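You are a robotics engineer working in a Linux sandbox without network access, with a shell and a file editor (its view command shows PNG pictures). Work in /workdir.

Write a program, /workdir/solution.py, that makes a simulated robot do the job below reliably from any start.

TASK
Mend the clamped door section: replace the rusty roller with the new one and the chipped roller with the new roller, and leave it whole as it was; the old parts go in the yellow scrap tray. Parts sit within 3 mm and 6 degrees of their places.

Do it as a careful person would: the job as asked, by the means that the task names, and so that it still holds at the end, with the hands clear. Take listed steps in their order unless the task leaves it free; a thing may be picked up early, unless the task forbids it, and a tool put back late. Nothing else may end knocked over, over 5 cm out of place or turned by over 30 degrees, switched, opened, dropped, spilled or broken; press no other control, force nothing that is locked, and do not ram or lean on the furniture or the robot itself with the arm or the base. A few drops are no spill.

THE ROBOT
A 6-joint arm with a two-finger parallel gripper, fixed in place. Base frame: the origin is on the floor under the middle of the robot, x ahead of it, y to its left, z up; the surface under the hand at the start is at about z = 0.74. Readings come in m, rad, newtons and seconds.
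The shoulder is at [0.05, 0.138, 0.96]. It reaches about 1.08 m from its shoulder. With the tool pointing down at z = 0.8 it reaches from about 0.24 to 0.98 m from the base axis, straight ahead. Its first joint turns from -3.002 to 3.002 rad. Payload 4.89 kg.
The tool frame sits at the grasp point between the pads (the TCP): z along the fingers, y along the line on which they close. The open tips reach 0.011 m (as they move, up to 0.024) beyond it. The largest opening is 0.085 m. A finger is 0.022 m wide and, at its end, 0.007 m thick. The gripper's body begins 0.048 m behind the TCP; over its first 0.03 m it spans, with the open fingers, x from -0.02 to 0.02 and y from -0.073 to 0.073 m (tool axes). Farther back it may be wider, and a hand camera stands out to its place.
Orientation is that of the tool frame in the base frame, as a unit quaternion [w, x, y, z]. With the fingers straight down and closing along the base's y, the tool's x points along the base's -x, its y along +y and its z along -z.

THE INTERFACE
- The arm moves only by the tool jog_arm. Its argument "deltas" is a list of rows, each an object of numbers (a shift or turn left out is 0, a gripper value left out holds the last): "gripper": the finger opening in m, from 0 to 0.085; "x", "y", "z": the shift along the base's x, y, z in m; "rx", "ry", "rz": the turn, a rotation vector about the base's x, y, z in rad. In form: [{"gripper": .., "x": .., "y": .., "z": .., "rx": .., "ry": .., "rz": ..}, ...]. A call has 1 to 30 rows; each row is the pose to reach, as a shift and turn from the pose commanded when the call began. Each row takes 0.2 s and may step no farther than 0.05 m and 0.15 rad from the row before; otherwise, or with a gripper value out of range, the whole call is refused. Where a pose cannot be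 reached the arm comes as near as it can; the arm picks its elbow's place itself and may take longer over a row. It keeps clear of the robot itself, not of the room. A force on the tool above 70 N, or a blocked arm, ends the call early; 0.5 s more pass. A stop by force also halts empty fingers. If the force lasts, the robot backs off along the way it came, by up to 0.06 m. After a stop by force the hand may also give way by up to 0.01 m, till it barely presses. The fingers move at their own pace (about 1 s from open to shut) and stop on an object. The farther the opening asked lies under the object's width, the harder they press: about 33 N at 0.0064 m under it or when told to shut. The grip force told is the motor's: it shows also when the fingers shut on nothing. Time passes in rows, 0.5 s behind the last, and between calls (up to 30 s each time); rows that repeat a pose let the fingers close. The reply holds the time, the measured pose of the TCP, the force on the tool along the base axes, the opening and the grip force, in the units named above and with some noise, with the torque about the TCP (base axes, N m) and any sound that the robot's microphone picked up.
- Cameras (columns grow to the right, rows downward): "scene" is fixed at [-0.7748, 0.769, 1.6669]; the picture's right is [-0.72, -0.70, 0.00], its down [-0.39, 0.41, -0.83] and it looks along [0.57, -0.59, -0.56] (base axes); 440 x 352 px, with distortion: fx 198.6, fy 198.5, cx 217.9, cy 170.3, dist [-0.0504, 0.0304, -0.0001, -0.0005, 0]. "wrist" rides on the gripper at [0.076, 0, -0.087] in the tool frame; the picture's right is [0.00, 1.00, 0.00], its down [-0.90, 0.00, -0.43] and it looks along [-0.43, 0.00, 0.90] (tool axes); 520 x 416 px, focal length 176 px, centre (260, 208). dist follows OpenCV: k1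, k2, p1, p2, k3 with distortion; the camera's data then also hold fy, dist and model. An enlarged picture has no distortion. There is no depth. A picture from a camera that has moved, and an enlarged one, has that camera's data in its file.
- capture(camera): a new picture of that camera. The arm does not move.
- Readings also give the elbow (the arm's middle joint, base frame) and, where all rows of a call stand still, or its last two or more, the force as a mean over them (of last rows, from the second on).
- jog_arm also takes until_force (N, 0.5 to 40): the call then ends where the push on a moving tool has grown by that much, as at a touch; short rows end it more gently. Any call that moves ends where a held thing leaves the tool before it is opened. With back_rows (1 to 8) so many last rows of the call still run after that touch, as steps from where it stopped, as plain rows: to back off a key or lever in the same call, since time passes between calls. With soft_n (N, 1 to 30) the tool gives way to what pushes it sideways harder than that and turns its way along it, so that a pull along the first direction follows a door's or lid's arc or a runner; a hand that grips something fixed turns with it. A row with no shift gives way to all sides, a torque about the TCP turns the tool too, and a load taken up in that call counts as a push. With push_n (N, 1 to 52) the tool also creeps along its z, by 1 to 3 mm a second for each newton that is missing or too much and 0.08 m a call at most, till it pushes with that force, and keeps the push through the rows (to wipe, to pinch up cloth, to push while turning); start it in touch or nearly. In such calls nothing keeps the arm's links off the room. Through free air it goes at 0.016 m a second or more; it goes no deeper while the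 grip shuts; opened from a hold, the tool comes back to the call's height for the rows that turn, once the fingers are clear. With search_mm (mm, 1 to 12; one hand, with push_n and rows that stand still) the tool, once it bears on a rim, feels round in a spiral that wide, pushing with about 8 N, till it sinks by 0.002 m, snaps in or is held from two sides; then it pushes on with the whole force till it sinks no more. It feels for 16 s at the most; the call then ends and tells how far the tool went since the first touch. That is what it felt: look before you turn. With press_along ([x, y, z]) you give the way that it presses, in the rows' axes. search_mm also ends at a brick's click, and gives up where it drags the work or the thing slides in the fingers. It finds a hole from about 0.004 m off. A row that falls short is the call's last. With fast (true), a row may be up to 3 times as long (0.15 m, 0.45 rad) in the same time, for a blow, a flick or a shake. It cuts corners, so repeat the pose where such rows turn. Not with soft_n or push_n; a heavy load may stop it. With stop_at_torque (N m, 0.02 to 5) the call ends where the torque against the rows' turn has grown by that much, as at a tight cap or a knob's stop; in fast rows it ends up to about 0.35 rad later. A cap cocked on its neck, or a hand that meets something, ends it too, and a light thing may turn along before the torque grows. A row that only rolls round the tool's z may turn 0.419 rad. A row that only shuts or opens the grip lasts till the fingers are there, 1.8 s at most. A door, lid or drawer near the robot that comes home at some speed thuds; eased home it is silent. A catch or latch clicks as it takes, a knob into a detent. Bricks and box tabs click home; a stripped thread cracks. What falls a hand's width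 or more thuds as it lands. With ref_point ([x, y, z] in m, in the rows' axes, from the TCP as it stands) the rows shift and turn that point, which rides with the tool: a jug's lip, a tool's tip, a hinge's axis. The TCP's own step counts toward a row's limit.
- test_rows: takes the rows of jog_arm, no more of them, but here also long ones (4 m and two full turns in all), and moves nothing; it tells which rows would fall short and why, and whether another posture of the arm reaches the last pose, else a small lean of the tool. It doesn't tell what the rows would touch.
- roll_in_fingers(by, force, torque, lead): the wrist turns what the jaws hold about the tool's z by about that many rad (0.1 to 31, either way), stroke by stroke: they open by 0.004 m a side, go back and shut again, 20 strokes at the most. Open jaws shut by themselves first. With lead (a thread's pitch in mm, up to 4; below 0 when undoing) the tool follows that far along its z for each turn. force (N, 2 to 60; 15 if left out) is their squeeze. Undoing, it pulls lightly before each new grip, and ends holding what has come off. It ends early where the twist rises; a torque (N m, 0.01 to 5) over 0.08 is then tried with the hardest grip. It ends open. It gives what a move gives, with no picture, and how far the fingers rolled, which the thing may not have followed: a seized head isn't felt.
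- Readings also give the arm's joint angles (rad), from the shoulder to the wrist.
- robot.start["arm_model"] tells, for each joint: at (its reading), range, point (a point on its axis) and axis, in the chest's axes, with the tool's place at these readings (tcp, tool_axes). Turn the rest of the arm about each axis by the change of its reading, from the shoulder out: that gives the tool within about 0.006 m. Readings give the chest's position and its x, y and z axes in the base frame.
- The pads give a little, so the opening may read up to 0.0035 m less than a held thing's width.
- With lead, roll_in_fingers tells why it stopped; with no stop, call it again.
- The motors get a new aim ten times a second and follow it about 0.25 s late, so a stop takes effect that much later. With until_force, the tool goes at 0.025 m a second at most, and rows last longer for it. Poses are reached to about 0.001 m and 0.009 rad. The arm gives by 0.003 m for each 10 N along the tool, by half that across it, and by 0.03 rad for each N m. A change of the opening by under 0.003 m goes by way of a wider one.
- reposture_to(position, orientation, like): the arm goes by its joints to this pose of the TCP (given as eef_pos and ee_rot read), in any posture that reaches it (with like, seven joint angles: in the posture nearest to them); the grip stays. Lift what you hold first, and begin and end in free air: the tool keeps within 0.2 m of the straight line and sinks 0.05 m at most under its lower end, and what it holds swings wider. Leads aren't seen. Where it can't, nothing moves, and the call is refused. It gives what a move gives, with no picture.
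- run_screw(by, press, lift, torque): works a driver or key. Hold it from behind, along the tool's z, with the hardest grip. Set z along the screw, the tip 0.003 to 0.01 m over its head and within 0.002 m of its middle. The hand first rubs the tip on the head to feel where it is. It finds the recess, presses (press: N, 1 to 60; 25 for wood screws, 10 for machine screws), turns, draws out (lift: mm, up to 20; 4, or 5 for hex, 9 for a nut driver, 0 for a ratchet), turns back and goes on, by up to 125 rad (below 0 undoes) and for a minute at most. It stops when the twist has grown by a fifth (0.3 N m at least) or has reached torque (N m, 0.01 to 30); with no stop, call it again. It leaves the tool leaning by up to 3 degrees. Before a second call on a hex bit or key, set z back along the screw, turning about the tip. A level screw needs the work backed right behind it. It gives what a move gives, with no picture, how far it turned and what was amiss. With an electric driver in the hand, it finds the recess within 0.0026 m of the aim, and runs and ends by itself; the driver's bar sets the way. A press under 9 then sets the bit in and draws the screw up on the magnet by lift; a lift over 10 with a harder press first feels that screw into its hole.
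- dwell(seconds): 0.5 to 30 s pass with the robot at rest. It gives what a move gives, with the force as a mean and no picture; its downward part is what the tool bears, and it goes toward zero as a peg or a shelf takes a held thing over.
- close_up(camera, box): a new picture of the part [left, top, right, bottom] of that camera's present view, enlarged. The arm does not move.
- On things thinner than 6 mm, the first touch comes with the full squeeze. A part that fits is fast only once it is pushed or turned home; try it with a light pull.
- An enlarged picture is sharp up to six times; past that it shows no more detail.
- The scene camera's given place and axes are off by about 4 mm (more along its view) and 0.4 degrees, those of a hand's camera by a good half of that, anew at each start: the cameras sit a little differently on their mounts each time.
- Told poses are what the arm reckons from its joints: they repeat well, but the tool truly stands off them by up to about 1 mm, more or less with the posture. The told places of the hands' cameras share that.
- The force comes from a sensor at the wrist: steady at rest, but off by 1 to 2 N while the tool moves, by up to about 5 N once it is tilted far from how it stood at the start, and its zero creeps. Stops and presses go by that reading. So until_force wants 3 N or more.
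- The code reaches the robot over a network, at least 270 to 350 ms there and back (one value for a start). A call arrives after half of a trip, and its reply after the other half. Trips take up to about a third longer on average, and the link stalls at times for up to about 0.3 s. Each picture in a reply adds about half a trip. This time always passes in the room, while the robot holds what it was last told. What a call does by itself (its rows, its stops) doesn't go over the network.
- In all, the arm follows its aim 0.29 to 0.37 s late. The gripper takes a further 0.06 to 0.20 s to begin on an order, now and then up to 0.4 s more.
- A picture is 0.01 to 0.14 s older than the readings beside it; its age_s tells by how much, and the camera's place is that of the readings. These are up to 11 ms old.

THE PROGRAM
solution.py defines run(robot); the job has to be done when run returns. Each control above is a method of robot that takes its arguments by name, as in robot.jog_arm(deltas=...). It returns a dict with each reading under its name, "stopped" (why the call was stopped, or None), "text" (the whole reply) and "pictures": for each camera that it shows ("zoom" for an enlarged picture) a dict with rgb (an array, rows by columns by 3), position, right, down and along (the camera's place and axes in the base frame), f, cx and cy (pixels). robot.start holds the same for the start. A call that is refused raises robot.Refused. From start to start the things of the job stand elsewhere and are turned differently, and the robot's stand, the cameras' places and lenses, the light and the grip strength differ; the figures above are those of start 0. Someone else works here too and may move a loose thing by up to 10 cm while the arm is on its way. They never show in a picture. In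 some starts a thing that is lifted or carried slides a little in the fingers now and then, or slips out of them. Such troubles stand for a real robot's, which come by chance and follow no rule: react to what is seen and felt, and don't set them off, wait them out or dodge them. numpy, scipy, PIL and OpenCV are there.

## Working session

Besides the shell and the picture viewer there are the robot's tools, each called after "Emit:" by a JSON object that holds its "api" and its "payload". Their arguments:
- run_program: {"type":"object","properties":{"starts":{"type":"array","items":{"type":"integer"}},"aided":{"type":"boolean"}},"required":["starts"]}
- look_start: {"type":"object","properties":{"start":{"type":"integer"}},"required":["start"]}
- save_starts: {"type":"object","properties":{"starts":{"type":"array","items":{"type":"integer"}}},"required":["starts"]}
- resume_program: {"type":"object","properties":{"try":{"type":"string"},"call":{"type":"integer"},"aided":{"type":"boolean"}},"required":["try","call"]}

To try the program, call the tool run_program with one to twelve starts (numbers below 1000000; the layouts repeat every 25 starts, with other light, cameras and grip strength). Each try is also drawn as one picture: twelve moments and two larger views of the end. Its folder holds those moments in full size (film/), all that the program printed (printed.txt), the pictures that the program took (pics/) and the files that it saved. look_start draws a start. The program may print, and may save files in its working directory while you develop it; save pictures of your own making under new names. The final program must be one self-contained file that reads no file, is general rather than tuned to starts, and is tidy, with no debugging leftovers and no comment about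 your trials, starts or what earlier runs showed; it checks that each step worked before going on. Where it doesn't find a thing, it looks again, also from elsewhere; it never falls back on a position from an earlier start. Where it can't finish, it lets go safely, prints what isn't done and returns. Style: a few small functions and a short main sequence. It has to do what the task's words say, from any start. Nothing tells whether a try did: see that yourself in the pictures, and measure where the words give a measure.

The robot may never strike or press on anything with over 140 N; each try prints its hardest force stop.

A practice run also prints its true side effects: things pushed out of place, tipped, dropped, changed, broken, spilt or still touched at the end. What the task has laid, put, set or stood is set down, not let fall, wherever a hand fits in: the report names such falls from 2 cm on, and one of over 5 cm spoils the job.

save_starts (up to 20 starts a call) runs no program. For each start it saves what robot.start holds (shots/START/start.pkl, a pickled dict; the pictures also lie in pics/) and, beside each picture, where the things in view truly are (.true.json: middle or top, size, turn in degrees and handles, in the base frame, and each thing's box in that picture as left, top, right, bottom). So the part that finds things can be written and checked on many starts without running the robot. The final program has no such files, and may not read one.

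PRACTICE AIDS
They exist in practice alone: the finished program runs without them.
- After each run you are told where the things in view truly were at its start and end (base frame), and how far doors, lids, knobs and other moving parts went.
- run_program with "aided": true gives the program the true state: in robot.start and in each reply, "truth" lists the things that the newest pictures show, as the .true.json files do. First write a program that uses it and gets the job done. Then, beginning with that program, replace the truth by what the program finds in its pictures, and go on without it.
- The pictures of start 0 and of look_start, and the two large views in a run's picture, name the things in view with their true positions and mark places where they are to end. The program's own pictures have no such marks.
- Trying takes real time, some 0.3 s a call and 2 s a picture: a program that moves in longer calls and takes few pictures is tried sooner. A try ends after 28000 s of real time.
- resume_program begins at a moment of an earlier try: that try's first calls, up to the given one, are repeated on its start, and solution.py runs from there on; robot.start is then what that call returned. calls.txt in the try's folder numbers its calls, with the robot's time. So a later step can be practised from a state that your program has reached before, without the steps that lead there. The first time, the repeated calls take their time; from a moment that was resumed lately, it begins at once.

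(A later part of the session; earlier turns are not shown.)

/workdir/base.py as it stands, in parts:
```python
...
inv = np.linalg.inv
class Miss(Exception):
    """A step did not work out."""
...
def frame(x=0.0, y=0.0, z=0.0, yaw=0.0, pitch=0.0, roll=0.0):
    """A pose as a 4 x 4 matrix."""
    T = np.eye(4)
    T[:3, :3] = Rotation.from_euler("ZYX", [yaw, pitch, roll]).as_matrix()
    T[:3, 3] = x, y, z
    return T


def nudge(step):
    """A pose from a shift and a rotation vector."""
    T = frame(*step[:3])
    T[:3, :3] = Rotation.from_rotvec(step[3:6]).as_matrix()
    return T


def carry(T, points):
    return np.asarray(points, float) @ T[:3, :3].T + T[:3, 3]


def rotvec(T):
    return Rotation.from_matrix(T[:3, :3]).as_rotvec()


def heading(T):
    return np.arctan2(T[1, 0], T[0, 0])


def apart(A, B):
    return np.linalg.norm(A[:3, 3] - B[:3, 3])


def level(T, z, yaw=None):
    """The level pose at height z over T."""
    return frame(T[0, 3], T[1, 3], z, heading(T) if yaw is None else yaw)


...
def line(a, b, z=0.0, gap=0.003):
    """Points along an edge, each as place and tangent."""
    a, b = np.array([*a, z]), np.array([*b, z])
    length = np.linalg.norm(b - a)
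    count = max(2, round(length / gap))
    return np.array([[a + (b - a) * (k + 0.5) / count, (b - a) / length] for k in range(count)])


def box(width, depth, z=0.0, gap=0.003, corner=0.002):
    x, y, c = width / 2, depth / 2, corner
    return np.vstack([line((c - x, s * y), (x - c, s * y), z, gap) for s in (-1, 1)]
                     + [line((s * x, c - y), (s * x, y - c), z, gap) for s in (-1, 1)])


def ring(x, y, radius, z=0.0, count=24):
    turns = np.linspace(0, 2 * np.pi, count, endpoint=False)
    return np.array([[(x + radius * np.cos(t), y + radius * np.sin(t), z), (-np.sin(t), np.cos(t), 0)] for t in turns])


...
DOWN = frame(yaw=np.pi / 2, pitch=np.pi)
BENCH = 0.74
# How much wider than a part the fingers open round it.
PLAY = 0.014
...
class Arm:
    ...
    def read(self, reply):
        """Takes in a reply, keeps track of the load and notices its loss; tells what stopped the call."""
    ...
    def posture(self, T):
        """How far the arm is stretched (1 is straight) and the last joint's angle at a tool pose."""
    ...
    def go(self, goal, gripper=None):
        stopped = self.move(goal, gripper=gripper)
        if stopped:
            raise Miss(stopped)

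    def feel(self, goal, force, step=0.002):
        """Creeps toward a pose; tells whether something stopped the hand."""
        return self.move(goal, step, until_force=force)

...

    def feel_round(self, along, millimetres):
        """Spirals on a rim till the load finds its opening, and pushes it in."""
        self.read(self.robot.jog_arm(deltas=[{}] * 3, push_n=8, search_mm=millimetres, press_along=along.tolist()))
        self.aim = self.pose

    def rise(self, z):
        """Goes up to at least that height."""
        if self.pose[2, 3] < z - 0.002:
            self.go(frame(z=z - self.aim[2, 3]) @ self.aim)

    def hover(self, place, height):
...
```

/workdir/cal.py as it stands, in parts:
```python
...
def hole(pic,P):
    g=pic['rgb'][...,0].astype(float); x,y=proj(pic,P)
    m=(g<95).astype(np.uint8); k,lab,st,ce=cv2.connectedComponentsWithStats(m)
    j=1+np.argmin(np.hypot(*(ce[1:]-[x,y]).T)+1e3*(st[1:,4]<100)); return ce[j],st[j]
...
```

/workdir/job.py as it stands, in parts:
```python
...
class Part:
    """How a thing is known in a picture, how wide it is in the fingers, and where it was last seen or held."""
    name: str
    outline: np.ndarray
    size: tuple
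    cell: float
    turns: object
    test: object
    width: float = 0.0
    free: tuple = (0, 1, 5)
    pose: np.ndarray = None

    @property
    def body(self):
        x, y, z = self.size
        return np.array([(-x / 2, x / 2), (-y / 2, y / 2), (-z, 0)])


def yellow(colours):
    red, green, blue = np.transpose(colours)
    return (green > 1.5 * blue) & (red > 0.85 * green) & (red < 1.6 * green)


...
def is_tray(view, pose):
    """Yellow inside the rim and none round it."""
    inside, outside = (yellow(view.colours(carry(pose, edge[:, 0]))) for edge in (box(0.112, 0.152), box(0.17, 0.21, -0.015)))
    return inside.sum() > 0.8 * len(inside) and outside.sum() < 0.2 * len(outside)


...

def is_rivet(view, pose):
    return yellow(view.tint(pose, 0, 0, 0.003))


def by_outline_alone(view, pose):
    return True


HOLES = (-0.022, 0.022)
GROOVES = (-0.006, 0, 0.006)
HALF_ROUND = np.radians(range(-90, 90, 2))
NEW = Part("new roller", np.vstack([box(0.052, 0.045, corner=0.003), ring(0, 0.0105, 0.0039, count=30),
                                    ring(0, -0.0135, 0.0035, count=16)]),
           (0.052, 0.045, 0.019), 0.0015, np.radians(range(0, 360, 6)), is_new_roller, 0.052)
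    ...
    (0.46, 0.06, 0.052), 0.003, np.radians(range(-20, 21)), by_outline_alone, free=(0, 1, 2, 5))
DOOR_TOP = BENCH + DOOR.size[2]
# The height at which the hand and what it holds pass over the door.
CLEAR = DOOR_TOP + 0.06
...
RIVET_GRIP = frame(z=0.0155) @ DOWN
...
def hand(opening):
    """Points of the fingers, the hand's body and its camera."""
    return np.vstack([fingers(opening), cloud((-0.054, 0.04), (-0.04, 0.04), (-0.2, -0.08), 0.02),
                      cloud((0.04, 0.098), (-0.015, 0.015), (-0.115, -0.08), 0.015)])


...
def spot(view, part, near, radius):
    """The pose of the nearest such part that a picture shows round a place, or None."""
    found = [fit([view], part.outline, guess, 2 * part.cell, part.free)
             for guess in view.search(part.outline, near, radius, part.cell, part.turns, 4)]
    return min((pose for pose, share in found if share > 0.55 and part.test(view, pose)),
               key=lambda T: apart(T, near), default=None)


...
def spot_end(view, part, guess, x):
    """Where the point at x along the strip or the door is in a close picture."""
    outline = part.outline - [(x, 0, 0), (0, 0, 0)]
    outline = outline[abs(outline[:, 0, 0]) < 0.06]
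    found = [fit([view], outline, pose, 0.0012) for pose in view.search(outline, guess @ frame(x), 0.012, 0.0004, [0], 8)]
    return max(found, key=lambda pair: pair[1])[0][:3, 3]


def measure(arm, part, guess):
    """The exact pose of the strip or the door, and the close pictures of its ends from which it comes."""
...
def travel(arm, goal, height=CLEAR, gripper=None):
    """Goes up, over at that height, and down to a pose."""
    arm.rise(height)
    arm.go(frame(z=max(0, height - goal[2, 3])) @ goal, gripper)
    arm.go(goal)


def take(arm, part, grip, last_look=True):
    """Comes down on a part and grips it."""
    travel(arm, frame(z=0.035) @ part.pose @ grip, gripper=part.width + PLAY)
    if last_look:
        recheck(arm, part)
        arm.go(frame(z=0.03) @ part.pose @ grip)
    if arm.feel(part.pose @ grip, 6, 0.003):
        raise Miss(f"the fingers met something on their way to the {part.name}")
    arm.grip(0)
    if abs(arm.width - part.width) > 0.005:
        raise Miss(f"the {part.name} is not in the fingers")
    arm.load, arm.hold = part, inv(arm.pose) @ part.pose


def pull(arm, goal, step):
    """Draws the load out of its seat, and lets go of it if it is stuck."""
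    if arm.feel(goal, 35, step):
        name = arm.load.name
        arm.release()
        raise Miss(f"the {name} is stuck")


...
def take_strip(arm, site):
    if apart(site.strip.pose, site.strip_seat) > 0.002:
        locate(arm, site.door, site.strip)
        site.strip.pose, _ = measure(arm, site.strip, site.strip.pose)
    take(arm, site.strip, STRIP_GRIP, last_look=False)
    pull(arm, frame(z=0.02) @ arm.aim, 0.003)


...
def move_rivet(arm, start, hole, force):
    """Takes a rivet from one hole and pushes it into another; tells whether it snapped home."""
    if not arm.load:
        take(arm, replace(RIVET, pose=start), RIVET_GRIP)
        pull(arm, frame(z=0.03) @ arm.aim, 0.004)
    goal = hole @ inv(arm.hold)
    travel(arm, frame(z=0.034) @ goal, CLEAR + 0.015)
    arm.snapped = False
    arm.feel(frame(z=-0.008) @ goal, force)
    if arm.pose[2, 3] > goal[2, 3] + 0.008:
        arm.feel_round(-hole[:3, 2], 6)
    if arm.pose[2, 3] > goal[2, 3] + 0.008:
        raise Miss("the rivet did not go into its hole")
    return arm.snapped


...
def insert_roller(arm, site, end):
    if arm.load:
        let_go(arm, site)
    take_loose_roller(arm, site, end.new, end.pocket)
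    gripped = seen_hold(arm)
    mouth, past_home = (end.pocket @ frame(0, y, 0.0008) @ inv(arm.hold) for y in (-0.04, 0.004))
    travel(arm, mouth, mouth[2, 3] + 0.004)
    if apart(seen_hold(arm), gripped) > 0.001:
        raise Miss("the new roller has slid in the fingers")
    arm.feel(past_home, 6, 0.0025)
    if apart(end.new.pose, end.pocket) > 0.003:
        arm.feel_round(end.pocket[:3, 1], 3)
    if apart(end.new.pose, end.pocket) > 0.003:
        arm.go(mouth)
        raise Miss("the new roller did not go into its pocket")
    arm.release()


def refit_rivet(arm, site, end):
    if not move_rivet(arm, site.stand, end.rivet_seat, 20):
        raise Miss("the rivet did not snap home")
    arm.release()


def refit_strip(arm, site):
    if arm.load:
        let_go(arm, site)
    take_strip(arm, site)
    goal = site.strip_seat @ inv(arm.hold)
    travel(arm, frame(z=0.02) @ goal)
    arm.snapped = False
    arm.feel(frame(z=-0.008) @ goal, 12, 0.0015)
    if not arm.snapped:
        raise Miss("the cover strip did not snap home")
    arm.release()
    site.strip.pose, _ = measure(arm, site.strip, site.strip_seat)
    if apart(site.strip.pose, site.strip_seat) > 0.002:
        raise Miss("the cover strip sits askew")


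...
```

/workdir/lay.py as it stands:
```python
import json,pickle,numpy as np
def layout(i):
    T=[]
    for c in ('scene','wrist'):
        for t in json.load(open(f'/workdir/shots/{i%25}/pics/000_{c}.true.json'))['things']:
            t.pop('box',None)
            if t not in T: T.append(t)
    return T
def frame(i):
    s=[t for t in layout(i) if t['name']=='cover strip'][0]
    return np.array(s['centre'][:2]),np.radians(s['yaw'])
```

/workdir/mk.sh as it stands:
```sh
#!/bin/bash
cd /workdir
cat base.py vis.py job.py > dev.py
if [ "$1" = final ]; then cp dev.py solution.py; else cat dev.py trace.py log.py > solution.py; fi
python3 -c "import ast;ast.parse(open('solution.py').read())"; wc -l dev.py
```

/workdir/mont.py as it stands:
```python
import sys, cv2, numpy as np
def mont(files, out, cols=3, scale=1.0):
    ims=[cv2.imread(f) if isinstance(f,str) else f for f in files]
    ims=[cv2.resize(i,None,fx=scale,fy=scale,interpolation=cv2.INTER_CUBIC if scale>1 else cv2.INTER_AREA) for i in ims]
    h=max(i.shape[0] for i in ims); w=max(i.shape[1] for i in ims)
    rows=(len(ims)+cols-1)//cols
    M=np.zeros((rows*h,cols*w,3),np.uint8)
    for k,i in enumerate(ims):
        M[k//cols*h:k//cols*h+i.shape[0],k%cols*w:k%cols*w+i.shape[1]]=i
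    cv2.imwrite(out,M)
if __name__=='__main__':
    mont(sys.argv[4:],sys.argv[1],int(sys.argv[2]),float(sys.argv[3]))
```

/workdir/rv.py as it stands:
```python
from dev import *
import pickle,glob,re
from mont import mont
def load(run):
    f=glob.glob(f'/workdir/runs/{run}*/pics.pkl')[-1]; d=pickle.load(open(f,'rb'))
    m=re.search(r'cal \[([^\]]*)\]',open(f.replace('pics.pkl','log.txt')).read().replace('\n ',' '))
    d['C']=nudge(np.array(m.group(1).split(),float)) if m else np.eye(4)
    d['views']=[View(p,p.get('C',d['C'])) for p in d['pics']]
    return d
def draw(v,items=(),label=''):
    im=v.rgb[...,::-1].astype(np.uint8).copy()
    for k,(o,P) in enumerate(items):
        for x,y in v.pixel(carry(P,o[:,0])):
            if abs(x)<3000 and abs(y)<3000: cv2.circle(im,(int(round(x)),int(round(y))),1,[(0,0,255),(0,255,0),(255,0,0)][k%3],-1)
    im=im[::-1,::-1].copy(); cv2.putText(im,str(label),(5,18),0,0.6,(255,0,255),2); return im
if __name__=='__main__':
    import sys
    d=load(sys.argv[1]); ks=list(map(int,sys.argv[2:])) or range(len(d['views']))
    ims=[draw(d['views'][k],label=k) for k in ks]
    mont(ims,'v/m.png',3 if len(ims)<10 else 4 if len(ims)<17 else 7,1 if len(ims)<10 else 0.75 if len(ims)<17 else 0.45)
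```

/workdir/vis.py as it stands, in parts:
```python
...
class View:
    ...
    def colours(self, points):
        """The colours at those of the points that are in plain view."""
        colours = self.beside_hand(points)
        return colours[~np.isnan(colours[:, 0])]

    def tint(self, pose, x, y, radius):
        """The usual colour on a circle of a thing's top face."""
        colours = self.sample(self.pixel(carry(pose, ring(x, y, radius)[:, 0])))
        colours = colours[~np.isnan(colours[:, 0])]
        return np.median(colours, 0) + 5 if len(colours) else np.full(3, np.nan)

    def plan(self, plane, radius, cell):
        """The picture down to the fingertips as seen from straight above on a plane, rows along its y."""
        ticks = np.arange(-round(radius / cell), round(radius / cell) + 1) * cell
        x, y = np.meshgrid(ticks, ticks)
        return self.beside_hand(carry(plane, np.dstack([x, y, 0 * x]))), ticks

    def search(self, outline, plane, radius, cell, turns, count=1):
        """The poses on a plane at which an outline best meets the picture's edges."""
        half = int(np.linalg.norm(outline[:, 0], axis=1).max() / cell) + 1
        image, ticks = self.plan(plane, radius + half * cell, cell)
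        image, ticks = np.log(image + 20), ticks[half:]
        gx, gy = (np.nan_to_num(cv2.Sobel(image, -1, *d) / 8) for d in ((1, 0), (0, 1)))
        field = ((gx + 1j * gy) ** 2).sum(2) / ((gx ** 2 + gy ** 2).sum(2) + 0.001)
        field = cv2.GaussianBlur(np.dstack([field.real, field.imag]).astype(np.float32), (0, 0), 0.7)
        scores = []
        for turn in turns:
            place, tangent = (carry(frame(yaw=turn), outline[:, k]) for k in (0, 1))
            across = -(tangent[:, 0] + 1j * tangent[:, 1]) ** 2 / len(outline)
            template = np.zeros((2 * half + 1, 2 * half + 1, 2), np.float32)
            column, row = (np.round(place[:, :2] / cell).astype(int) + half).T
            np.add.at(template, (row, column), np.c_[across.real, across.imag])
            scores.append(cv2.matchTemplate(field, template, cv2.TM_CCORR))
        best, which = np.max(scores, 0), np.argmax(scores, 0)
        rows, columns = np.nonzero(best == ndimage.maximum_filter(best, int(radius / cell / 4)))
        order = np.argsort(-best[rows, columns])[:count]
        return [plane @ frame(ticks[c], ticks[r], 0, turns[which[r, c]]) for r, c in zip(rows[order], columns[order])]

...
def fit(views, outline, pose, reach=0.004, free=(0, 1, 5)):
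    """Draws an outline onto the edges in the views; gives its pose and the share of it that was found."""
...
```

View /workdir/start0/pics/000_wrist.png

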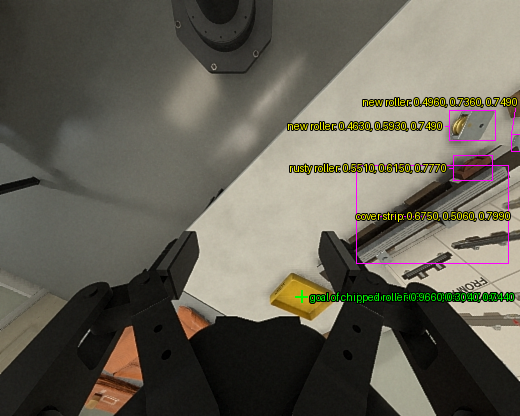

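```bash
cd /workdir && python3 - <<'E'
import pickle,glob,collections
names=collections.Counter()
for f in glob.glob('runs/01[79]*/pics.pkl'):
    d=pickle.load(open(f,'rb'))
    for p in d['pics']:
        for t in p['truth'] or []: names[t['name']]+=1
print(names)
E
grep -h "cal \[" -B3 runs/019_start12[89]/log.txt | cut -c1-200; grep -h "< calibrate" runs/01[79]*/log.txt
```

```text
Counter({'new roller': 1956, 'yellow scrap tray': 1404, 'cover strip': 978, 'rusty roller': 970, 'chipped roller': 852, 'new roller wheel': 778, 'chipped roller wheel': 588, 'rusty roller wheel': 502, 'push rivet': 471, 'leaflet': 459, 'end block': 437, 'grease tub': 362, 'side plate': 348, 'grooved wheel': 274, 'knurled nut': 201, 'spacer ring': 196, 'axle cap': 182, 'shim box': 181, 'seal box': 159, 'plate rest': 158, 'sweeper brush': 79, 'bearing box': 23, 'flanged bush': 12})
    #16 t31 jog 3 (-0.3248 -0.0596 0.8300 y-85.9) lean0 F(0.0 0.3 0.3) w0.0852  
    #17 pic7
    < fit [(-0.3295 -0.0636 0.7684 y0.0) 0.9954]
  cal [ 0.004   0.0005 -0.0016  0.0003  0.003   0.0005]
--
    #12 t26 jog 3 (-0.3254 -0.0594 0.8298 y-86.3) lean0 F(0.5 0.4 -0.1) w0.0853  
    #13 pic5
    < fit [(-0.3279 -0.0581 0.7712 y0.0) 0.9929]
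  cal [ 0.0007  0.0009  0.0022 -0.0017 -0.0011 -0.0006]
  < calibrate (-0.3210 -0.0593 0.7700 y0.1)
  < calibrate (-0.3248 -0.0586 0.7700 y-0.0)
  < calibrate (-0.3229 -0.0577 0.7700 y0.2)
  < calibrate (-0.3256 -0.0597 0.7700 y-1.2)
  < calibrate (-0.3252 -0.0617 0.7700 y0.0)
  < calibrate (-0.3281 -0.0586 0.7700 y-0.1)
  < calibrate (-0.3237 -0.0623 0.7700 y0.1)
  < calibrate (-0.3235 -0.0654 0.7700 y-0.1)
  < calibrate (-0.3243 -0.0620 0.7700 y0.2)
  < calibrate (-0.3275 -0.0586 0.7700 y-0.0)
  < calibrate (-0.3301 -0.0591 0.7700 y-0.0)
  < calibrate (-0.3260 -0.0574 0.7700 y0.0)
  < calibrate (-0.3303 -0.0609 0.7700 y-0.1)
  < calibrate (-0.3236 -0.0591 0.7700 y-0.0)
  < calibrate (-0.3217 -0.0598 0.7700 y0.0)
  < calibrate (-0.3283 -0.0588 0.7700 y0.0)
  < calibrate (-0.3265 -0.0608 0.7700 y0.0)
  < calibrate (-0.3273 -0.0580 0.7700 y-0.0)
```

```bash
cd /workdir && python3 - <<'E'
s=open('base.py').read()
def rep(a,b):
    global s
    assert s.count(a)==1,(s.count(a),a)
    s=s.replace(a,b)
rep('''    def feel_round(self, along, millimetres):
        """Spirals on a rim till the load finds its opening, and pushes it in."""
        self.read(self.robot.jog_arm(deltas=[{}] * 3, push_n=8, search_mm=millimetres, press_along=along.tolist()))
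        self.aim = self.pose

    def rise(self, z):
        """Goes up to at least that height."""
        if self.pose[2, 3] < z - 0.002:
            self.go(frame(z=z - self.aim[2, 3]) @ self.aim)
''','''    def push_in(self, seat, along, force, millimetres):
        """Pushes the load along a way into its seat, spiralling on the rim if need be; tells how far short it stays."""
        def short():
            return (seat - self.load.pose)[:3, 3] @ along

        self.snapped = False
        self.feel(frame(*0.006 * along) @ seat @ inv(self.hold), force)
        if short() > 0.004:
            self.read(self.robot.jog_arm(deltas=[{}] * 3, push_n=max(8, force), search_mm=millimetres, press_along=along.tolist()))
            self.aim = self.pose
        return short()

    def rise(self, z):
        """Goes up to at least that height, drawing in as far as its reach asks for."""
        if self.pose[2, 3] < z - 0.002:
            x, y, _ = self.root - self.aim[:3, 3]
            goals = (frame(share * x, share * y, z - self.aim[2, 3]) @ self.aim for share in np.arange(0, 0.5, 0.01))
            self.go(next(T for T in goals if self.posture(T)[0] < 0.99))
''')
rep("BENCH = 0.74\n","DOWNWARD = np.array([0.0, 0.0, -1.0])\nBENCH = 0.74\n")
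open('base.py','w').write(s)

s=open('job.py').read()
rep('''    """How a thing is known in a picture, how wide it is in the fingers, and where it was last seen or held."""
    name: str
    outline: np.ndarray
    size: tuple
    cell: float
    turns: object
    test: object
    width: float = 0.0
''','''    """A thing's size and width in the fingers, how it is known in a picture, and where it was last seen or held."""
    name: str
    size: tuple
    width: float = 0.0
    outline: np.ndarray = None
    cell: float = 0.003
    turns: object = None
    test: object = lambda view, pose: True
''')
rep('''def is_rivet(view, pose):
    return yellow(view.tint(pose, 0, 0, 0.003))


def by_outline_alone(view, pose):
    return True


''','')
a=s.index('NEW = Part('); b=s.index('DOOR_TOP = ')
s=s[:a]+'''NEW = Part("new roller", (0.052, 0.045, 0.019), 0.052, cell=0.0015, turns=np.radians(range(0, 360, 6)), test=is_new_roller,
           outline=np.vstack([box(0.052, 0.045, corner=0.003), ring(0, 0.0105, 0.0039, count=30), ring(0, -0.0135, 0.0035, count=16)]))
WORN = replace(NEW, name="worn roller", test=is_worn_roller)
RIVET = Part("rivet", (0.014, 0.014, 0.037), 0.014)
TRAY = Part("scrap tray", (0.124, 0.164, 0.03), turns=HALF_ROUND, test=is_tray, outline=box(0.124, 0.164, gap=0.005, corner=0.008))
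BLOCK = Part("rivet block", (0.09, 0.044, 0.03), cell=0.0015, turns=HALF_ROUND[::2], test=is_block,
             outline=np.vstack([box(0.09, 0.044, gap=0.005, corner=0.004)] + [ring(x, 0, 0.004) for x in HOLES]))
STRIP = Part("cover strip", (0.38, 0.024, 0.014), 0.024, turns=np.radians(range(-90, 90)), outline=np.vstack(
    [box(0.38, 0.024, gap=0.004, corner=0.004)] + [line((x, -0.008), (x, 0.008), gap=0.0008) for x in (-0.19, 0.19)]
    + [line((-0.184, y + side), (0.184, y + side), gap=0.008) for y in GROOVES for side in (-0.0007, 0.0007)]))
DOOR = Part("door section", (0.46, 0.06, 0.052), turns=np.radians(range(-20, 21)), free=(0, 1, 2, 5), outline=np.vstack(
    [line((-0.23, -0.021), (0.23, -0.021), gap=0.006)] + [edge for s in (-1, 1) for edge in (
        line((s * 0.23, -0.021), (s * 0.23, 0.024), gap=0.002), line((s * 0.204, 0.024), (s * 0.23, 0.024)),
        line((s * 0.204, 0.024), (s * 0.204, 0.038), gap=0.002), line((s * 0.12, 0.038), (s * 0.204, 0.038)),
        line((s * 0.067, 0.027), (s * 0.067, 0.07), 0.005), line((s * 0.093, 0.027), (s * 0.093, 0.07), 0.005))]))
'''+s[b:]
rep('''    inside, outside = (yellow(view.colours(carry(pose, edge[:, 0]))) for edge in (box(0.112, 0.152), box(0.17, 0.21, -0.015)))
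''','''    rings = box(0.112, 0.152, -0.012)[:, 0], box(0.17, 0.21, -0.015)[:, 0]
    inside, outside = (yellow(view.colours(carry(pose, points[points[:, 1] < 0.04]))) for points in rings)
''')
rep('''    arm.load, arm.hold = part, inv(arm.pose) @ part.pose
''','''    # The fingers centre and square the part between them; what it is off by along their faces stays.
    off = inv(arm.pose) @ part.pose @ grip
    arm.load, arm.hold = part, nudge([off[0, 3], 0, off[2, 3], 0, rotvec(off)[1], 0]) @ inv(grip)
''')
rep('''    """Takes a rivet from one hole and pushes it into another; tells whether it snapped home."""
    if not arm.load:
        take(arm, replace(RIVET, pose=start), RIVET_GRIP)
        pull(arm, frame(z=0.03) @ arm.aim, 0.004)
    goal = hole @ inv(arm.hold)
    travel(arm, frame(z=0.034) @ goal, CLEAR + 0.015)
    arm.snapped = False
    arm.feel(frame(z=-0.008) @ goal, force)
    if arm.pose[2, 3] > goal[2, 3] + 0.008:
        arm.feel_round(-hole[:3, 2], 6)
    if arm.pose[2, 3] > goal[2, 3] + 0.008:
        raise Miss("the rivet did not go into its hole")
    return arm.snapped
''','''    """Takes a rivet from one hole and pushes it into another."""
    if not arm.load:
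        take(arm, replace(RIVET, pose=start), RIVET_GRIP, last_look=False)
        pull(arm, frame(z=0.03) @ arm.aim, 0.004)
    travel(arm, frame(z=0.034) @ hole @ inv(arm.hold), CLEAR + 0.015)
    if arm.push_in(hole, DOWNWARD, force, 6) > 0.006:
        raise Miss("the rivet did not go into its hole")
''')
rep('''    mouth, past_home = (end.pocket @ frame(0, y, 0.0008) @ inv(arm.hold) for y in (-0.04, 0.004))
''','''    seat = end.pocket @ frame(z=0.0008)
    mouth = seat @ frame(y=-0.04) @ inv(arm.hold)
''')
rep('''    arm.feel(past_home, 6, 0.0025)
    if apart(end.new.pose, end.pocket) > 0.003:
        arm.feel_round(end.pocket[:3, 1], 3)
    if apart(end.new.pose, end.pocket) > 0.003:
''','''    if arm.push_in(seat, seat[:3, 1], 6, 3) > 0.003:
''')
rep('''    if not move_rivet(arm, site.stand, end.rivet_seat, 20):
''','''    move_rivet(arm, site.stand, end.rivet_seat, 20)
    if not arm.snapped:
''')
rep('''    goal = site.strip_seat @ inv(arm.hold)
    travel(arm, frame(z=0.02) @ goal)
    arm.snapped = False
    arm.feel(frame(z=-0.008) @ goal, 12, 0.0015)
    if not arm.snapped:
        raise Miss("the cover strip did not snap home")
''','''    for turn in (0, 0.007, -0.007):
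        seat = site.strip_seat @ frame(yaw=turn)
        travel(arm, frame(z=0.02) @ seat @ inv(arm.hold))
        if arm.push_in(seat, DOWNWARD, 12, 3) < 0.003 and arm.snapped:
            break
    else:
        raise Miss("the cover strip did not snap home")
''')
open('job.py','w').write(s)
E
./mk.sh; cat t13.py; grep -h "until_force=5\b" runs/01[79]*/log.txt | cut -c1-110 | head -40;  grep -h "until_force=20" runs/01[79]*/log.txt | cut -c1-170 | head -20
```

```text
844 dev.py
from rv import *
import lay
for f in sorted(glob.glob('runs/017_start*/pics.pkl')):
    run=f.split('/')[1]; d=load(run); n=int(run.split('start')[1]); txt=open(f'runs/{run}/log.txt').read()
    c,y=lay.frame(n); true=frame(*c,0.792,y); v=d['views'][0]; T=d['pics'][0]['T']; plane=level(T@inv(DOWN),0.792)@frame(0,0.15)
    E=inv(true)@v.search(np.vstack([DOOR.outline, STRIP.outline + [(0, 0, 0.014), (0, 0, 0)]]),plane,0.45,0.005,HALF_ROUND)[0]; out=run+' wide %.3f %.3f %.0f'%(*E[:2,3],np.degrees(heading(E)))
    for m in list(re.finditer(r'< locate scrap tray\((\S+) (\S+) (\S+) y(\S+)\)',txt))[:5]:
        x,y,z,a=map(float,m.groups()); P=d['D']@frame(x,y,z,np.radians(a))
        k0=int(re.findall(r' pic(\d+)',txt[:m.start()])[-1]); out+=' |'
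        for k in (k0,k0+1):
            if k>k0 and not d['pics'][k]['load']: continue
            v=d['views'][k]; out+=' %.2f/%.2f'%tuple(yellow(v.colours(carry(P,e[:,0]))).mean() for e in (box(0.112, 0.152), box(0.17, 0.21, -0.015)))
            if k>k0: out+='(%d)'%sum(is_tray(v,P@frame(0.025*np.cos(t),0.025*np.sin(t))) for t in np.arange(8)*np.pi/4)
    print(out)
    #44 t96 jog 22 until_force=5 (-0.3027 -0.0600 0.7967 y-0.1) lean0 F(0.2 0.4 0.5) w0.0140 stopped in row 21
    #202 t425 jog 22 until_force=5 (-0.3030 -0.0598 0.7968 y0.2) lean0 F(-0.2 0.2 0.5) w0.0140 stopped in row 
    #45 t98 jog 22 until_force=5 (-0.3033 -0.0596 0.7967 y-0.2) lean0 F(-0.6 0.4 1.5) w0.0140 stopped in row 2
    #134 t287 jog 22 until_force=5 (-0.3035 -0.0601 0.7965 y-0.2) lean0 F(0.1 -0.3 1.1) w0.0140 stopped in row
    #46 t99 jog 22 until_force=5 (-0.3020 -0.0598 0.7968 y0.1) lean0 F(-0.4 0.2 0.8) w0.0141 stopped in row 21
    #175 t369 jog 22 until_force=5 (-0.3032 -0.0598 0.7968 y0.0) lean0 F(-0.1 -0.1 0.7) w0.0141 stopped in row
    #64 t134 jog 22 until_force=5 (-0.3031 -0.0601 0.7964 y0.2) lean0 F(-0.4 -0.1 -0.5) w0.0140 stopped in row
    #190 t384 jog 22 until_force=5 (-0.3030 -0.0598 0.7969 y0.4) lean0 F(0.0 -0.6 -0.3) w0.0140 stopped in row
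    #46 t97 jog 22 until_force=5 (-0.3037 -0.0599 0.7963 y0.1) lean0 F(-0.3 -0.4 0.0) w0.0141 stopped in row 2
    #149 t313 jog 22 until_force=5 (-0.3034 -0.0600 0.7967 y0.0) lean0 F(-0.4 -0.8 0.7) w0.0141 stopped in row
    #44 t95 jog 22 until_force=5 (-0.3026 -0.0598 0.7965 y-0.1) lean0 F(0.4 0.5 0.8) w0.0139 stopped in row 20
    #137 t289 jog 22 until_force=5 (-0.3030 -0.0604 0.7968 y0.0) lean0 F(-0.1 0.4 1.0) w0.0139 stopped in row 
    #65 t134 jog 22 until_force=5 (-0.3028 -0.0595 0.7968 y-0.1) lean0 F(0.4 -0.0 0.6) w0.0139 stopped in row 
    #154 t314 jog 22 until_force=5 (-0.3026 -0.0602 0.7974 y-0.2) lean0 F(0.3 0.8 0.3) w0.0139 stopped in row 
    #44 t94 jog 22 until_force=5 (-0.3028 -0.0591 0.7967 y0.1) lean0 F(-0.4 -0.4 0.0) w0.0139 stopped in row 2
    #175 t357 jog 22 until_force=5 (-0.3031 -0.0590 0.7966 y0.2) lean0 F(0.0 0.4 -0.1) w0.0139 stopped in row 
    #48 t96 jog 22 until_force=5 (-0.3112 -0.0597 0.8228 y0.4) lean1 F(0.3 1.3 0.9) w0.0139 stopped in row 6: 
    #44 t97 jog 22 until_force=5 (-0.3031 -0.0600 0.7966 y-0.0) lean0 F(0.7 0.1 1.2) w0.0140 stopped in row 21
    #138 t300 jog 22 until_force=5 (-0.3040 -0.0596 0.7965 y-0.0) lean0 F(0.5 0.6 1.0) w0.0140 stopped in row 
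    #64 t122 jog 22 until_force=5 (-0.3122 -0.0602 0.8233 y0.1) lean0 F(-0.4 0.7 -0.3) w0.0141 stopped in row 
    #44 t95 jog 22 until_force=5 (-0.3024 -0.0608 0.7963 y0.1) lean0 F(-0.2 0.1 0.4) w0.0141 stopped in row 20
    #134 t288 jog 22 until_force=5 (-0.3024 -0.0603 0.7967 y0.0) lean0 F(0.1 -0.4 -0.1) w0.0141 stopped in row
    #45 t98 jog 22 until_force=5 (-0.3029 -0.0596 0.7968 y-0.3) lean0 F(0.0 -0.4 0.6) w0.0140 stopped in row 2
    #129 t275 jog 22 until_force=5 (-0.3034 -0.0603 0.7964 y-0.2) lean0 F(0.0 -0.3 0.6) w0.0140 stopped in row
    #44 t93 jog 22 until_force=5 (-0.3028 -0.0592 0.7966 y0.2) lean0 F(0.4 -0.3 0.1) w0.0139 stopped in row 21
    #44 t95 jog 22 until_force=5 (-0.3026 -0.0597 0.7956 y0.1) lean0 F(-0.1 -0.1 0.4) w0.0136 stopped in row 2
    #164 t342 jog 22 until_force=5 (-0.3034 -0.0592 0.7966 y0.1) lean0 F(-0.4 -0.0 0.1) w0.0140 stopped in row
    #46 t98 jog 22 until_force=5 (-0.3033 -0.0590 0.7971 y0.1) lean0 F(0.1 -0.1 1.3) w0.0140 stopped in row 20
    #135 t289 jog 22 until_force=5 (-0.3029 -0.0599 0.7966 y0.4) lean0 F(-0.1 0.8 0.6) w0.0140 stopped in row 
    #188 t394 jog 22 until_force=20 (-0.1648 -0.0005 0.8185 y-0.2) lean0 F(2.5 -4.4 15.6) w0.0140  heard: snap 
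    #315 t665 jog 22 until_force=20 (0.1654 0.0002 0.8186 y0.2) lean0 F(-1.1 -3.5 16.0) w0.0140  heard: snap 
    #316 t666 jog 1 until_force=20 (0.1654 0.0002 0.8186 y0.2) lean0 F(-1.2 -3.6 15.9) w0.0140  
    #120 t256 jog 22 until_force=20 (-0.1651 0.0001 0.8182 y0.3) lean0 F(-0.0 -2.8 18.4) w0.0140  heard: snap 
    #243 t512 jog 22 until_force=20 (0.1650 0.0004 0.8187 y-0.1) lean0 F(-2.4 -4.0 17.4) w0.0140  heard: snap 
    #160 t336 jog 22 until_force=20 (-0.1644 -0.0002 0.8187 y0.0) lean0 F(1.5 -5.6 15.4) w0.0141  heard: snap 
    #161 t338 jog 1 until_force=20 (-0.1644 -0.0002 0.8187 y0.0) lean0 F(1.4 -5.7 15.2) w0.0141  
    #175 t352 jog 22 until_force=20 (-0.1653 0.0001 0.8190 y0.3) lean0 F(-2.0 -3.0 15.1) w0.0140  heard: snap 
    #176 t353 jog 1 until_force=20 (-0.1652 0.0000 0.8190 y0.3) lean0 F(-1.7 -3.3 15.1) w0.0140  
    #134 t280 jog 22 until_force=20 (-0.1656 0.0005 0.8188 y-0.1) lean0 F(-3.3 -4.0 14.4) w0.0141  heard: snap 
    #135 t281 jog 1 until_force=20 (-0.1656 0.0005 0.8188 y-0.1) lean0 F(-3.3 -4.2 14.4) w0.0141  
    #241 t498 jog 22 until_force=20 (0.1648 0.0004 0.8184 y0.0) lean0 F(-3.5 -3.2 13.8) w0.0141  heard: snap 
    #242 t499 jog 1 until_force=20 (0.1648 0.0004 0.8184 y0.0) lean0 F(-3.4 -3.2 13.6) w0.0141  
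    #122 t258 jog 22 until_force=20 (-0.1652 0.0007 0.8165 y-0.3) lean0 F(-2.3 -0.4 12.1) w0.0139  heard: snap 
    #123 t259 jog 1 until_force=20 (-0.1652 0.0007 0.8164 y-0.3) lean0 F(-2.5 -0.3 12.1) w0.0139  
    #216 t449 jog 22 until_force=20 (0.1647 0.0012 0.8167 y-0.1) lean0 F(-0.6 -1.7 11.0) w0.0139  heard: snap 
    #217 t450 jog 1 until_force=20 (0.1647 0.0012 0.8166 y-0.1) lean0 F(-0.6 -1.6 11.1) w0.0139  
    #140 t285 jog 22 until_force=20 (-0.1643 0.0001 0.8184 y0.3) lean0 F(-0.3 -3.4 15.2) w0.0139  heard: snap 
    #160 t326 jog 22 until_force=20 (-0.1653 -0.0003 0.8186 y0.1) lean0 F(-0.9 -5.4 16.3) w0.0139  heard: snap 
    #161 t327 jog 1 until_force=20 (-0.1653 -0.0003 0.8186 y0.1) lean0 F(-0.8 -5.2 16.1) w0.0139  
```

```bash
cd /workdir && python3 - <<'E'
s=open('base.py').read()
def rep(a,b):
    global s
    assert s.count(a)==1,(s.count(a),a)
    s=s.replace(a,b)
a=s.index('    def push_in('); b=s.index('    def rise(')
s=s[:a]+'''    def push_in(self, seat, along, force, slack):
        """Pushes the load along a way into its seat, spiralling on the rim if need be; tells whether it got there."""
        def seated():
            return (seat - self.load.pose)[:3, 3] @ along < slack

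        self.snapped = False
        self.feel(frame(*0.008 * along) @ seat @ inv(self.hold), force)
        if not seated():
            self.read(self.robot.jog_arm(deltas=[{}] * 3, push_n=max(8, force), search_mm=5, press_along=along.tolist()))
            self.aim = self.pose
        return seated()

'''+s[b:]
open('base.py','w').write(s)
s=open('job.py').read()
rep("if arm.push_in(hole, DOWNWARD, force, 6) > 0.006:","if not arm.push_in(hole, DOWNWARD, force, 0.008):")
rep("if arm.push_in(seat, seat[:3, 1], 6, 3) > 0.003:","if not arm.push_in(seat, seat[:3, 1], 6, 0.003):")
rep("if arm.push_in(seat, DOWNWARD, 12, 3) < 0.003 and arm.snapped:","if arm.push_in(seat, DOWNWARD, 12, 0.005) and arm.snapped:")
open('job.py','w').write(s)
E
./mk.sh; cat > t18.py <<'E'
"""Replays spot on every recorded successful locate / door look, and is_tray with the load in hand."""
from rv import *
import lay,collections,time
P_={'new':NEW,'scrap':TRAY,'rivet':BLOCK,'cover':STRIP,'rusty':WORN,'chipped':WORN}
cnt=collections.Counter()
for f in sorted(glob.glob('runs/%s_start*/pics.pkl'%(__import__('sys').argv[1]))):
    run=f.split('/')[1]; d=load(run); n=int(run.split('start')[1]); txt=open(f'runs/{run}/log.txt').read()
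    c,y=lay.frame(n); true=frame(*c,0.792,y); v=d['views'][0]; T=d['pics'][0]['T']; plane=level(T@inv(DOWN),0.792)@frame(0,0.15)
    E=inv(true)@v.search(np.vstack([DOOR.outline, STRIP.outline + [(0, 0, 0.014), (0, 0, 0)]]),plane,0.45,0.005,HALF_ROUND)[0]; out=run+' wide %.3f %.3f %.0f'%(*E[:2,3],np.degrees(heading(E)))
    Q=spot(d['views'][1],DOOR,true@E,0.22); out+=' door '+('None' if Q is None else '%.4f %.4f %.1f'%(*(inv(true)@Q)[:2,3],np.degrees(heading(inv(true)@Q))))
    for m in list(re.finditer(r'< locate (\w+) \w+\((\S+) (\S+) (\S+) y(\S+)\)',txt)):
        part=P_[m.group(1)]; x,y,z,a=map(float,m.groups()[1:]); P=d['D']@frame(x,y,z,np.radians(a))
        k0=int(re.findall(r' pic(\d+)',txt[:m.start()])[-1]); v=d['views'][k0]
        Q=spot(v,part,level(P@frame(0.01,0.01),z,heading(d['D'])),0.22); cnt[part.name]+=1
        if Q is None or apart(Q,P)>(0.01 if part is BLOCK else 0.003): out+=f'\n    {part.name} pic{k0} '+('None' if Q is None else str(np.round(carry(inv(P),Q[:3,3]),4)))
        if part is STRIP and Q is not None: out+=' strip %.2f'%fit([v],STRIP.outline,Q,0.002)[1]
        if part is TRAY and k0+1<len(d['pics']) and d['pics'][k0+1]['load'] and not d['pics'][k0]['load']:
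            v=d['views'][k0+1]; out+=' tray %d(%d)'%(is_tray(v,P),sum(is_tray(v,P@frame(0.025*np.cos(t),0.025*np.sin(t))) for t in np.arange(8)*np.pi/4))
    print(out,flush=True)
print(cnt)
E
(python3 t18.py 017 > /tmp/a.txt &  python3 t18.py 019 > /tmp/b.txt; wait); cat /tmp/a.txt /tmp/b.txt
```

```text
844 dev.py
017_start120 wide -0.006 -0.007 -0 door -0.0046 -0.0004 0.1 tray 1(0) tray 1(0)
    cover strip pic67 [-0.0019  0.0257  0.    ] strip 0.61
017_start121 wide -0.000 -0.008 1 door 0.0002 -0.0025 -0.0 tray 1(0) tray 1(0)
    cover strip pic55 [0.0007 0.018  0.    ] strip 0.73
017_start122 wide 0.031 -0.005 -1 door -0.0029 -0.0033 0.1 tray 1(1) tray 1(0)
017_start123 wide 0.003 -0.004 2 door -0.0008 0.0023 -0.1 tray 1(0) tray 1(0)
017_start124 wide 0.037 -0.084 1 door 0.0025 -0.0000 0.3 tray 1(0) tray 1(0)
    scrap tray pic36 [-0.      0.0086  0.    ]
    cover strip pic55 [0.0002 0.0139 0.    ] strip 0.64
017_start125 wide 0.002 -0.003 -2 door -0.0003 0.0023 -0.1 tray 1(0)
    scrap tray pic16 [-0.      0.0082  0.    ]
    scrap tray pic30 [-0.0001  0.0088  0.    ] tray 1(1)
    cover strip pic48 [-0.0042  0.0193  0.    ] strip 0.62
017_start126 wide -0.003 0.002 -1 door -0.0022 0.0054 0.0 tray 1(0) tray 1(0)
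017_start127 wide 0.001 -0.010 -2 door 0.0023 -0.0001 0.2 tray 1(0) tray 1(0)
    scrap tray pic41 [0.     0.0036 0.    ]
Counter({'new roller': 55, 'scrap tray': 46, 'rivet block': 10, 'cover strip': 4})
019_start128 wide 0.598 -0.372 5 door None tray 1(0)
019_start129 wide 0.001 -0.010 1 door 0.0017 -0.0018 0.1 tray 1(0) tray 1(0)
    cover strip pic55 [0.0003 0.0204 0.    ] strip 0.71
019_start130 wide 0.008 -0.020 3 door 0.0049 -0.0003 0.1 tray 1(0)
019_start131 wide -0.003 -0.010 -2 door -0.0016 -0.0012 0.1 tray 1(0) tray 1(1)
    cover strip pic50 [ 0.0003 -0.0242  0.    ] strip 0.69
019_start132 wide 0.001 -0.013 -2 door -0.0016 -0.0020 -0.5 tray 1(0)
    scrap tray pic28 [-0.     -0.0054  0.    ] tray 1(0)
    cover strip pic46 [-0.0021  0.0201  0.    ] strip 0.61
    cover strip pic51 [-0.0005 -0.0176  0.    ] strip 0.67
019_start133 wide 0.003 -0.009 -2 door 0.0038 -0.0017 -0.1 tray 1(1)
019_start134 wide -0.002 -0.004 -2 door 0.0005 0.0010 0.0 tray 1(0) tray 1(2)
    cover strip pic52 [-0.0025 -0.0166  0.    ] strip 0.63
    cover strip pic58 [ 0.001  -0.0231  0.    ] strip 0.62
    cover strip pic64 None
    cover strip pic67 None
    cover strip pic70 None
    cover strip pic73 None
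019_start136 wide 0.005 -0.016 -4 door 0.0024 0.0003 0.3 tray 1(0) tray 1(0)
    cover strip pic45 [-0.0025 -0.0153  0.    ] strip 0.68
Counter({'new roller': 37, 'scrap tray': 30, 'cover strip': 11, 'rivet block': 8})
```

```bash
cd /workdir && python3 - <<'E'
def rep(a,b):
    global s
    assert s.count(a)==1,(s.count(a),a)
    s=s.replace(a,b)
s=open('vis.py').read()
rep("int(radius / cell / 4))","int(spacing / cell))")
rep("def search(self, outline, plane, radius, cell, turns, count=1):","def search(self, outline, plane, radius, cell, turns, count=1, spacing=0.01):")
open('vis.py','w').write(s)
s=open('job.py').read()
rep("part.cell, part.turns, 4)]","part.cell, part.turns, 4, part.size[0])]")
rep('''    [box(0.38, 0.024, gap=0.004, corner=0.004)] + [line((x, -0.008), (x, 0.008), gap=0.0008) for x in (-0.19, 0.19)]
    + [line((-0.184, y + side), (0.184, y + side), gap=0.008) for y in GROOVES for side in (-0.0007, 0.0007)]))
''','''    [box(0.38, 0.024, gap=0.004, corner=0.004)] + [line((x, -0.008), (x, 0.008), gap=0.0008) for x in (-0.19, 0.19)]))
GROOVED_STRIP = replace(STRIP, outline=np.vstack(
    [STRIP.outline] + [line((-0.184, y + side), (0.184, y + side), gap=0.008) for y in (-0.006, 0, 0.006) for side in (-0.0007, 0.0007)]))
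''')
rep("GROOVES = (-0.006, 0, 0.006)\n","")
rep("0.012, 0.0004, [0], 8)]","0.012, 0.0004, [0], 8, 0.003)]")
rep("measure(arm, site.strip, site.strip.pose)","measure(arm, GROOVED_STRIP, site.strip.pose)")
rep("measure(arm, site.strip, site.strip_seat)","measure(arm, GROOVED_STRIP, site.strip_seat)")
open('job.py','w').write(s)
E
./mk.sh; (python3 t18.py 017 > /tmp/a.txt &  python3 t18.py 019 > /tmp/b.txt; wait); cat /tmp/a.txt /tmp/b.txt
```

```text
844 dev.py
017_start120 wide -0.005 -0.003 -0 door -0.0046 -0.0004 0.1 tray 1(0) tray 1(0) strip 0.96
017_start121 wide -0.000 0.006 -3 door 0.0002 -0.0025 -0.0 tray 1(0) tray 1(0) strip 0.97
017_start122 wide 0.031 -0.005 -1 door -0.0029 -0.0033 0.1 tray 1(1) tray 1(0)
017_start123 wide 0.005 -0.015 6 door -0.0007 0.0023 -0.1 tray 1(0) tray 1(0)
017_start124 wide 0.033 -0.066 -1 door 0.0025 -0.0000 0.3 tray 1(0) tray 1(0)
    scrap tray pic36 [-0.      0.0086  0.    ]
    cover strip pic55 [ 0.0001 -0.0053  0.    ] strip 0.98
017_start125 wide -0.005 -0.019 -6 door -0.0003 0.0023 -0.1 tray 1(0)
    scrap tray pic16 [-0.      0.0082  0.    ]
    scrap tray pic30 [-0.0001  0.0088  0.    ] tray 1(1)
    cover strip pic48 [-0.0002  0.0052  0.    ] strip 0.86
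017_start126 wide -0.006 0.017 1 door -0.0022 0.0054 0.0 tray 1(0) tray 1(0)
017_start127 wide 0.002 0.011 0 door 0.0023 -0.0001 0.2 tray 1(0) tray 1(0)
    scrap tray pic41 [0.     0.0036 0.    ]
Counter({'new roller': 55, 'scrap tray': 46, 'rivet block': 10, 'cover strip': 4})
019_start128 wide 0.595 -0.368 7 door None tray 1(0)
019_start129 wide 0.001 0.006 -1 door 0.0017 -0.0018 0.1 tray 1(0) tray 1(0) strip 0.85
019_start130 wide 0.008 -0.013 1 door 0.0049 -0.0003 0.1 tray 1(0)
019_start131 wide -0.005 -0.021 -6 door -0.0016 -0.0012 0.1 tray 1(0) tray 1(1) strip 0.97
019_start132 wide 0.000 -0.008 -2 door -0.0017 -0.0019 -0.5 tray 1(0)
    scrap tray pic28 [-0.     -0.0054  0.    ] tray 1(0) strip 0.67 strip 0.97
019_start133 wide 0.005 0.007 2 door 0.0038 -0.0017 -0.1 tray 1(1)
019_start134 wide -0.000 0.011 -2 door 0.0005 0.0006 0.0 tray 1(0) tray 1(2) strip 0.60 strip 0.77 strip 0.73
    cover strip pic67 [-0.0111  0.      0.    ] strip 0.81
    cover strip pic70 [-0.0109  0.      0.    ] strip 0.59
    cover strip pic73 [0.0245 0.     0.    ] strip 0.76
019_start136 wide 0.005 0.004 -0 door 0.0024 0.0002 0.3 tray 1(0) tray 1(0)
    cover strip pic45 [-0.      0.0036  0.    ] strip 0.68
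Counter({'new roller': 37, 'scrap tray': 30, 'cover strip': 11, 'rivet block': 8})
```

```bash
cd /workdir && cat > t19.py <<'E'
from rv import *
ims=[]
for run,k0 in (('017_start124',36),('017_start125',16),('019_start132',28)):
    d=load(run); txt=open(f'runs/{run}/log.txt').read(); i=txt.index(f' pic{k0}\n') if f' pic{k0}\n' in txt else txt.index(f' pic{k0} ')
    m=re.search(r'< locate (\w+) \w+\((\S+) (\S+) (\S+) y(\S+)\)',txt[i:]); x,y,z,a=map(float,m.groups()[1:]); P=d['D']@frame(x,y,z,np.radians(a)); v=d['views'][k0]
    Q=spot(v,TRAY,level(P@frame(0.01,0.01),z,heading(d['D'])),0.22)
    t=[t for t in d['pics'][k0]['truth'] if t['name']=='yellow scrap tray'][0]; c=t.get('top',t.get('centre')); T=frame(*c[:2],0.77,np.radians(t['yaw']))
    print(carry(inv(T),P[:3,3]),carry(inv(T),Q[:3,3]),fit([v],TRAY.outline,P,0.002)[1],fit([v],TRAY.outline,Q,0.002)[1])
    im,_=v.plan(T,0.11,0.0005); im=np.nan_to_num(im)[::-1,:,::-1].astype(np.uint8).copy()
    for R,c in ((P,(0,0,255)),(Q,(255,0,0))):
        for p in carry(inv(T)@R,TRAY.outline[:,0]): cv2.circle(im,(int(220+p[0]/0.0005),int(220-p[1]/0.0005)),1,c,-1)
    ims.append(im)
mont(ims,'v/m.png',3,1)
E
python3 t19.py
```

```text
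[ 5.02206845e-04 -8.54702098e-03 -1.11022302e-16] [3.91990250e-04 5.78286845e-05 0.00000000e+00] 0.9348633105938251 0.9987666790301983
[ 0.00072336 -0.00713237  0.        ] [0.00072635 0.00106415 0.        ] 0.9159818796011118 0.9986856167133038
[ 9.89746385e-04  1.70065825e-03 -1.11022302e-16] [ 0.00094165 -0.00365681  0.        ] 0.9985488011286809 0.9264604861919696
```

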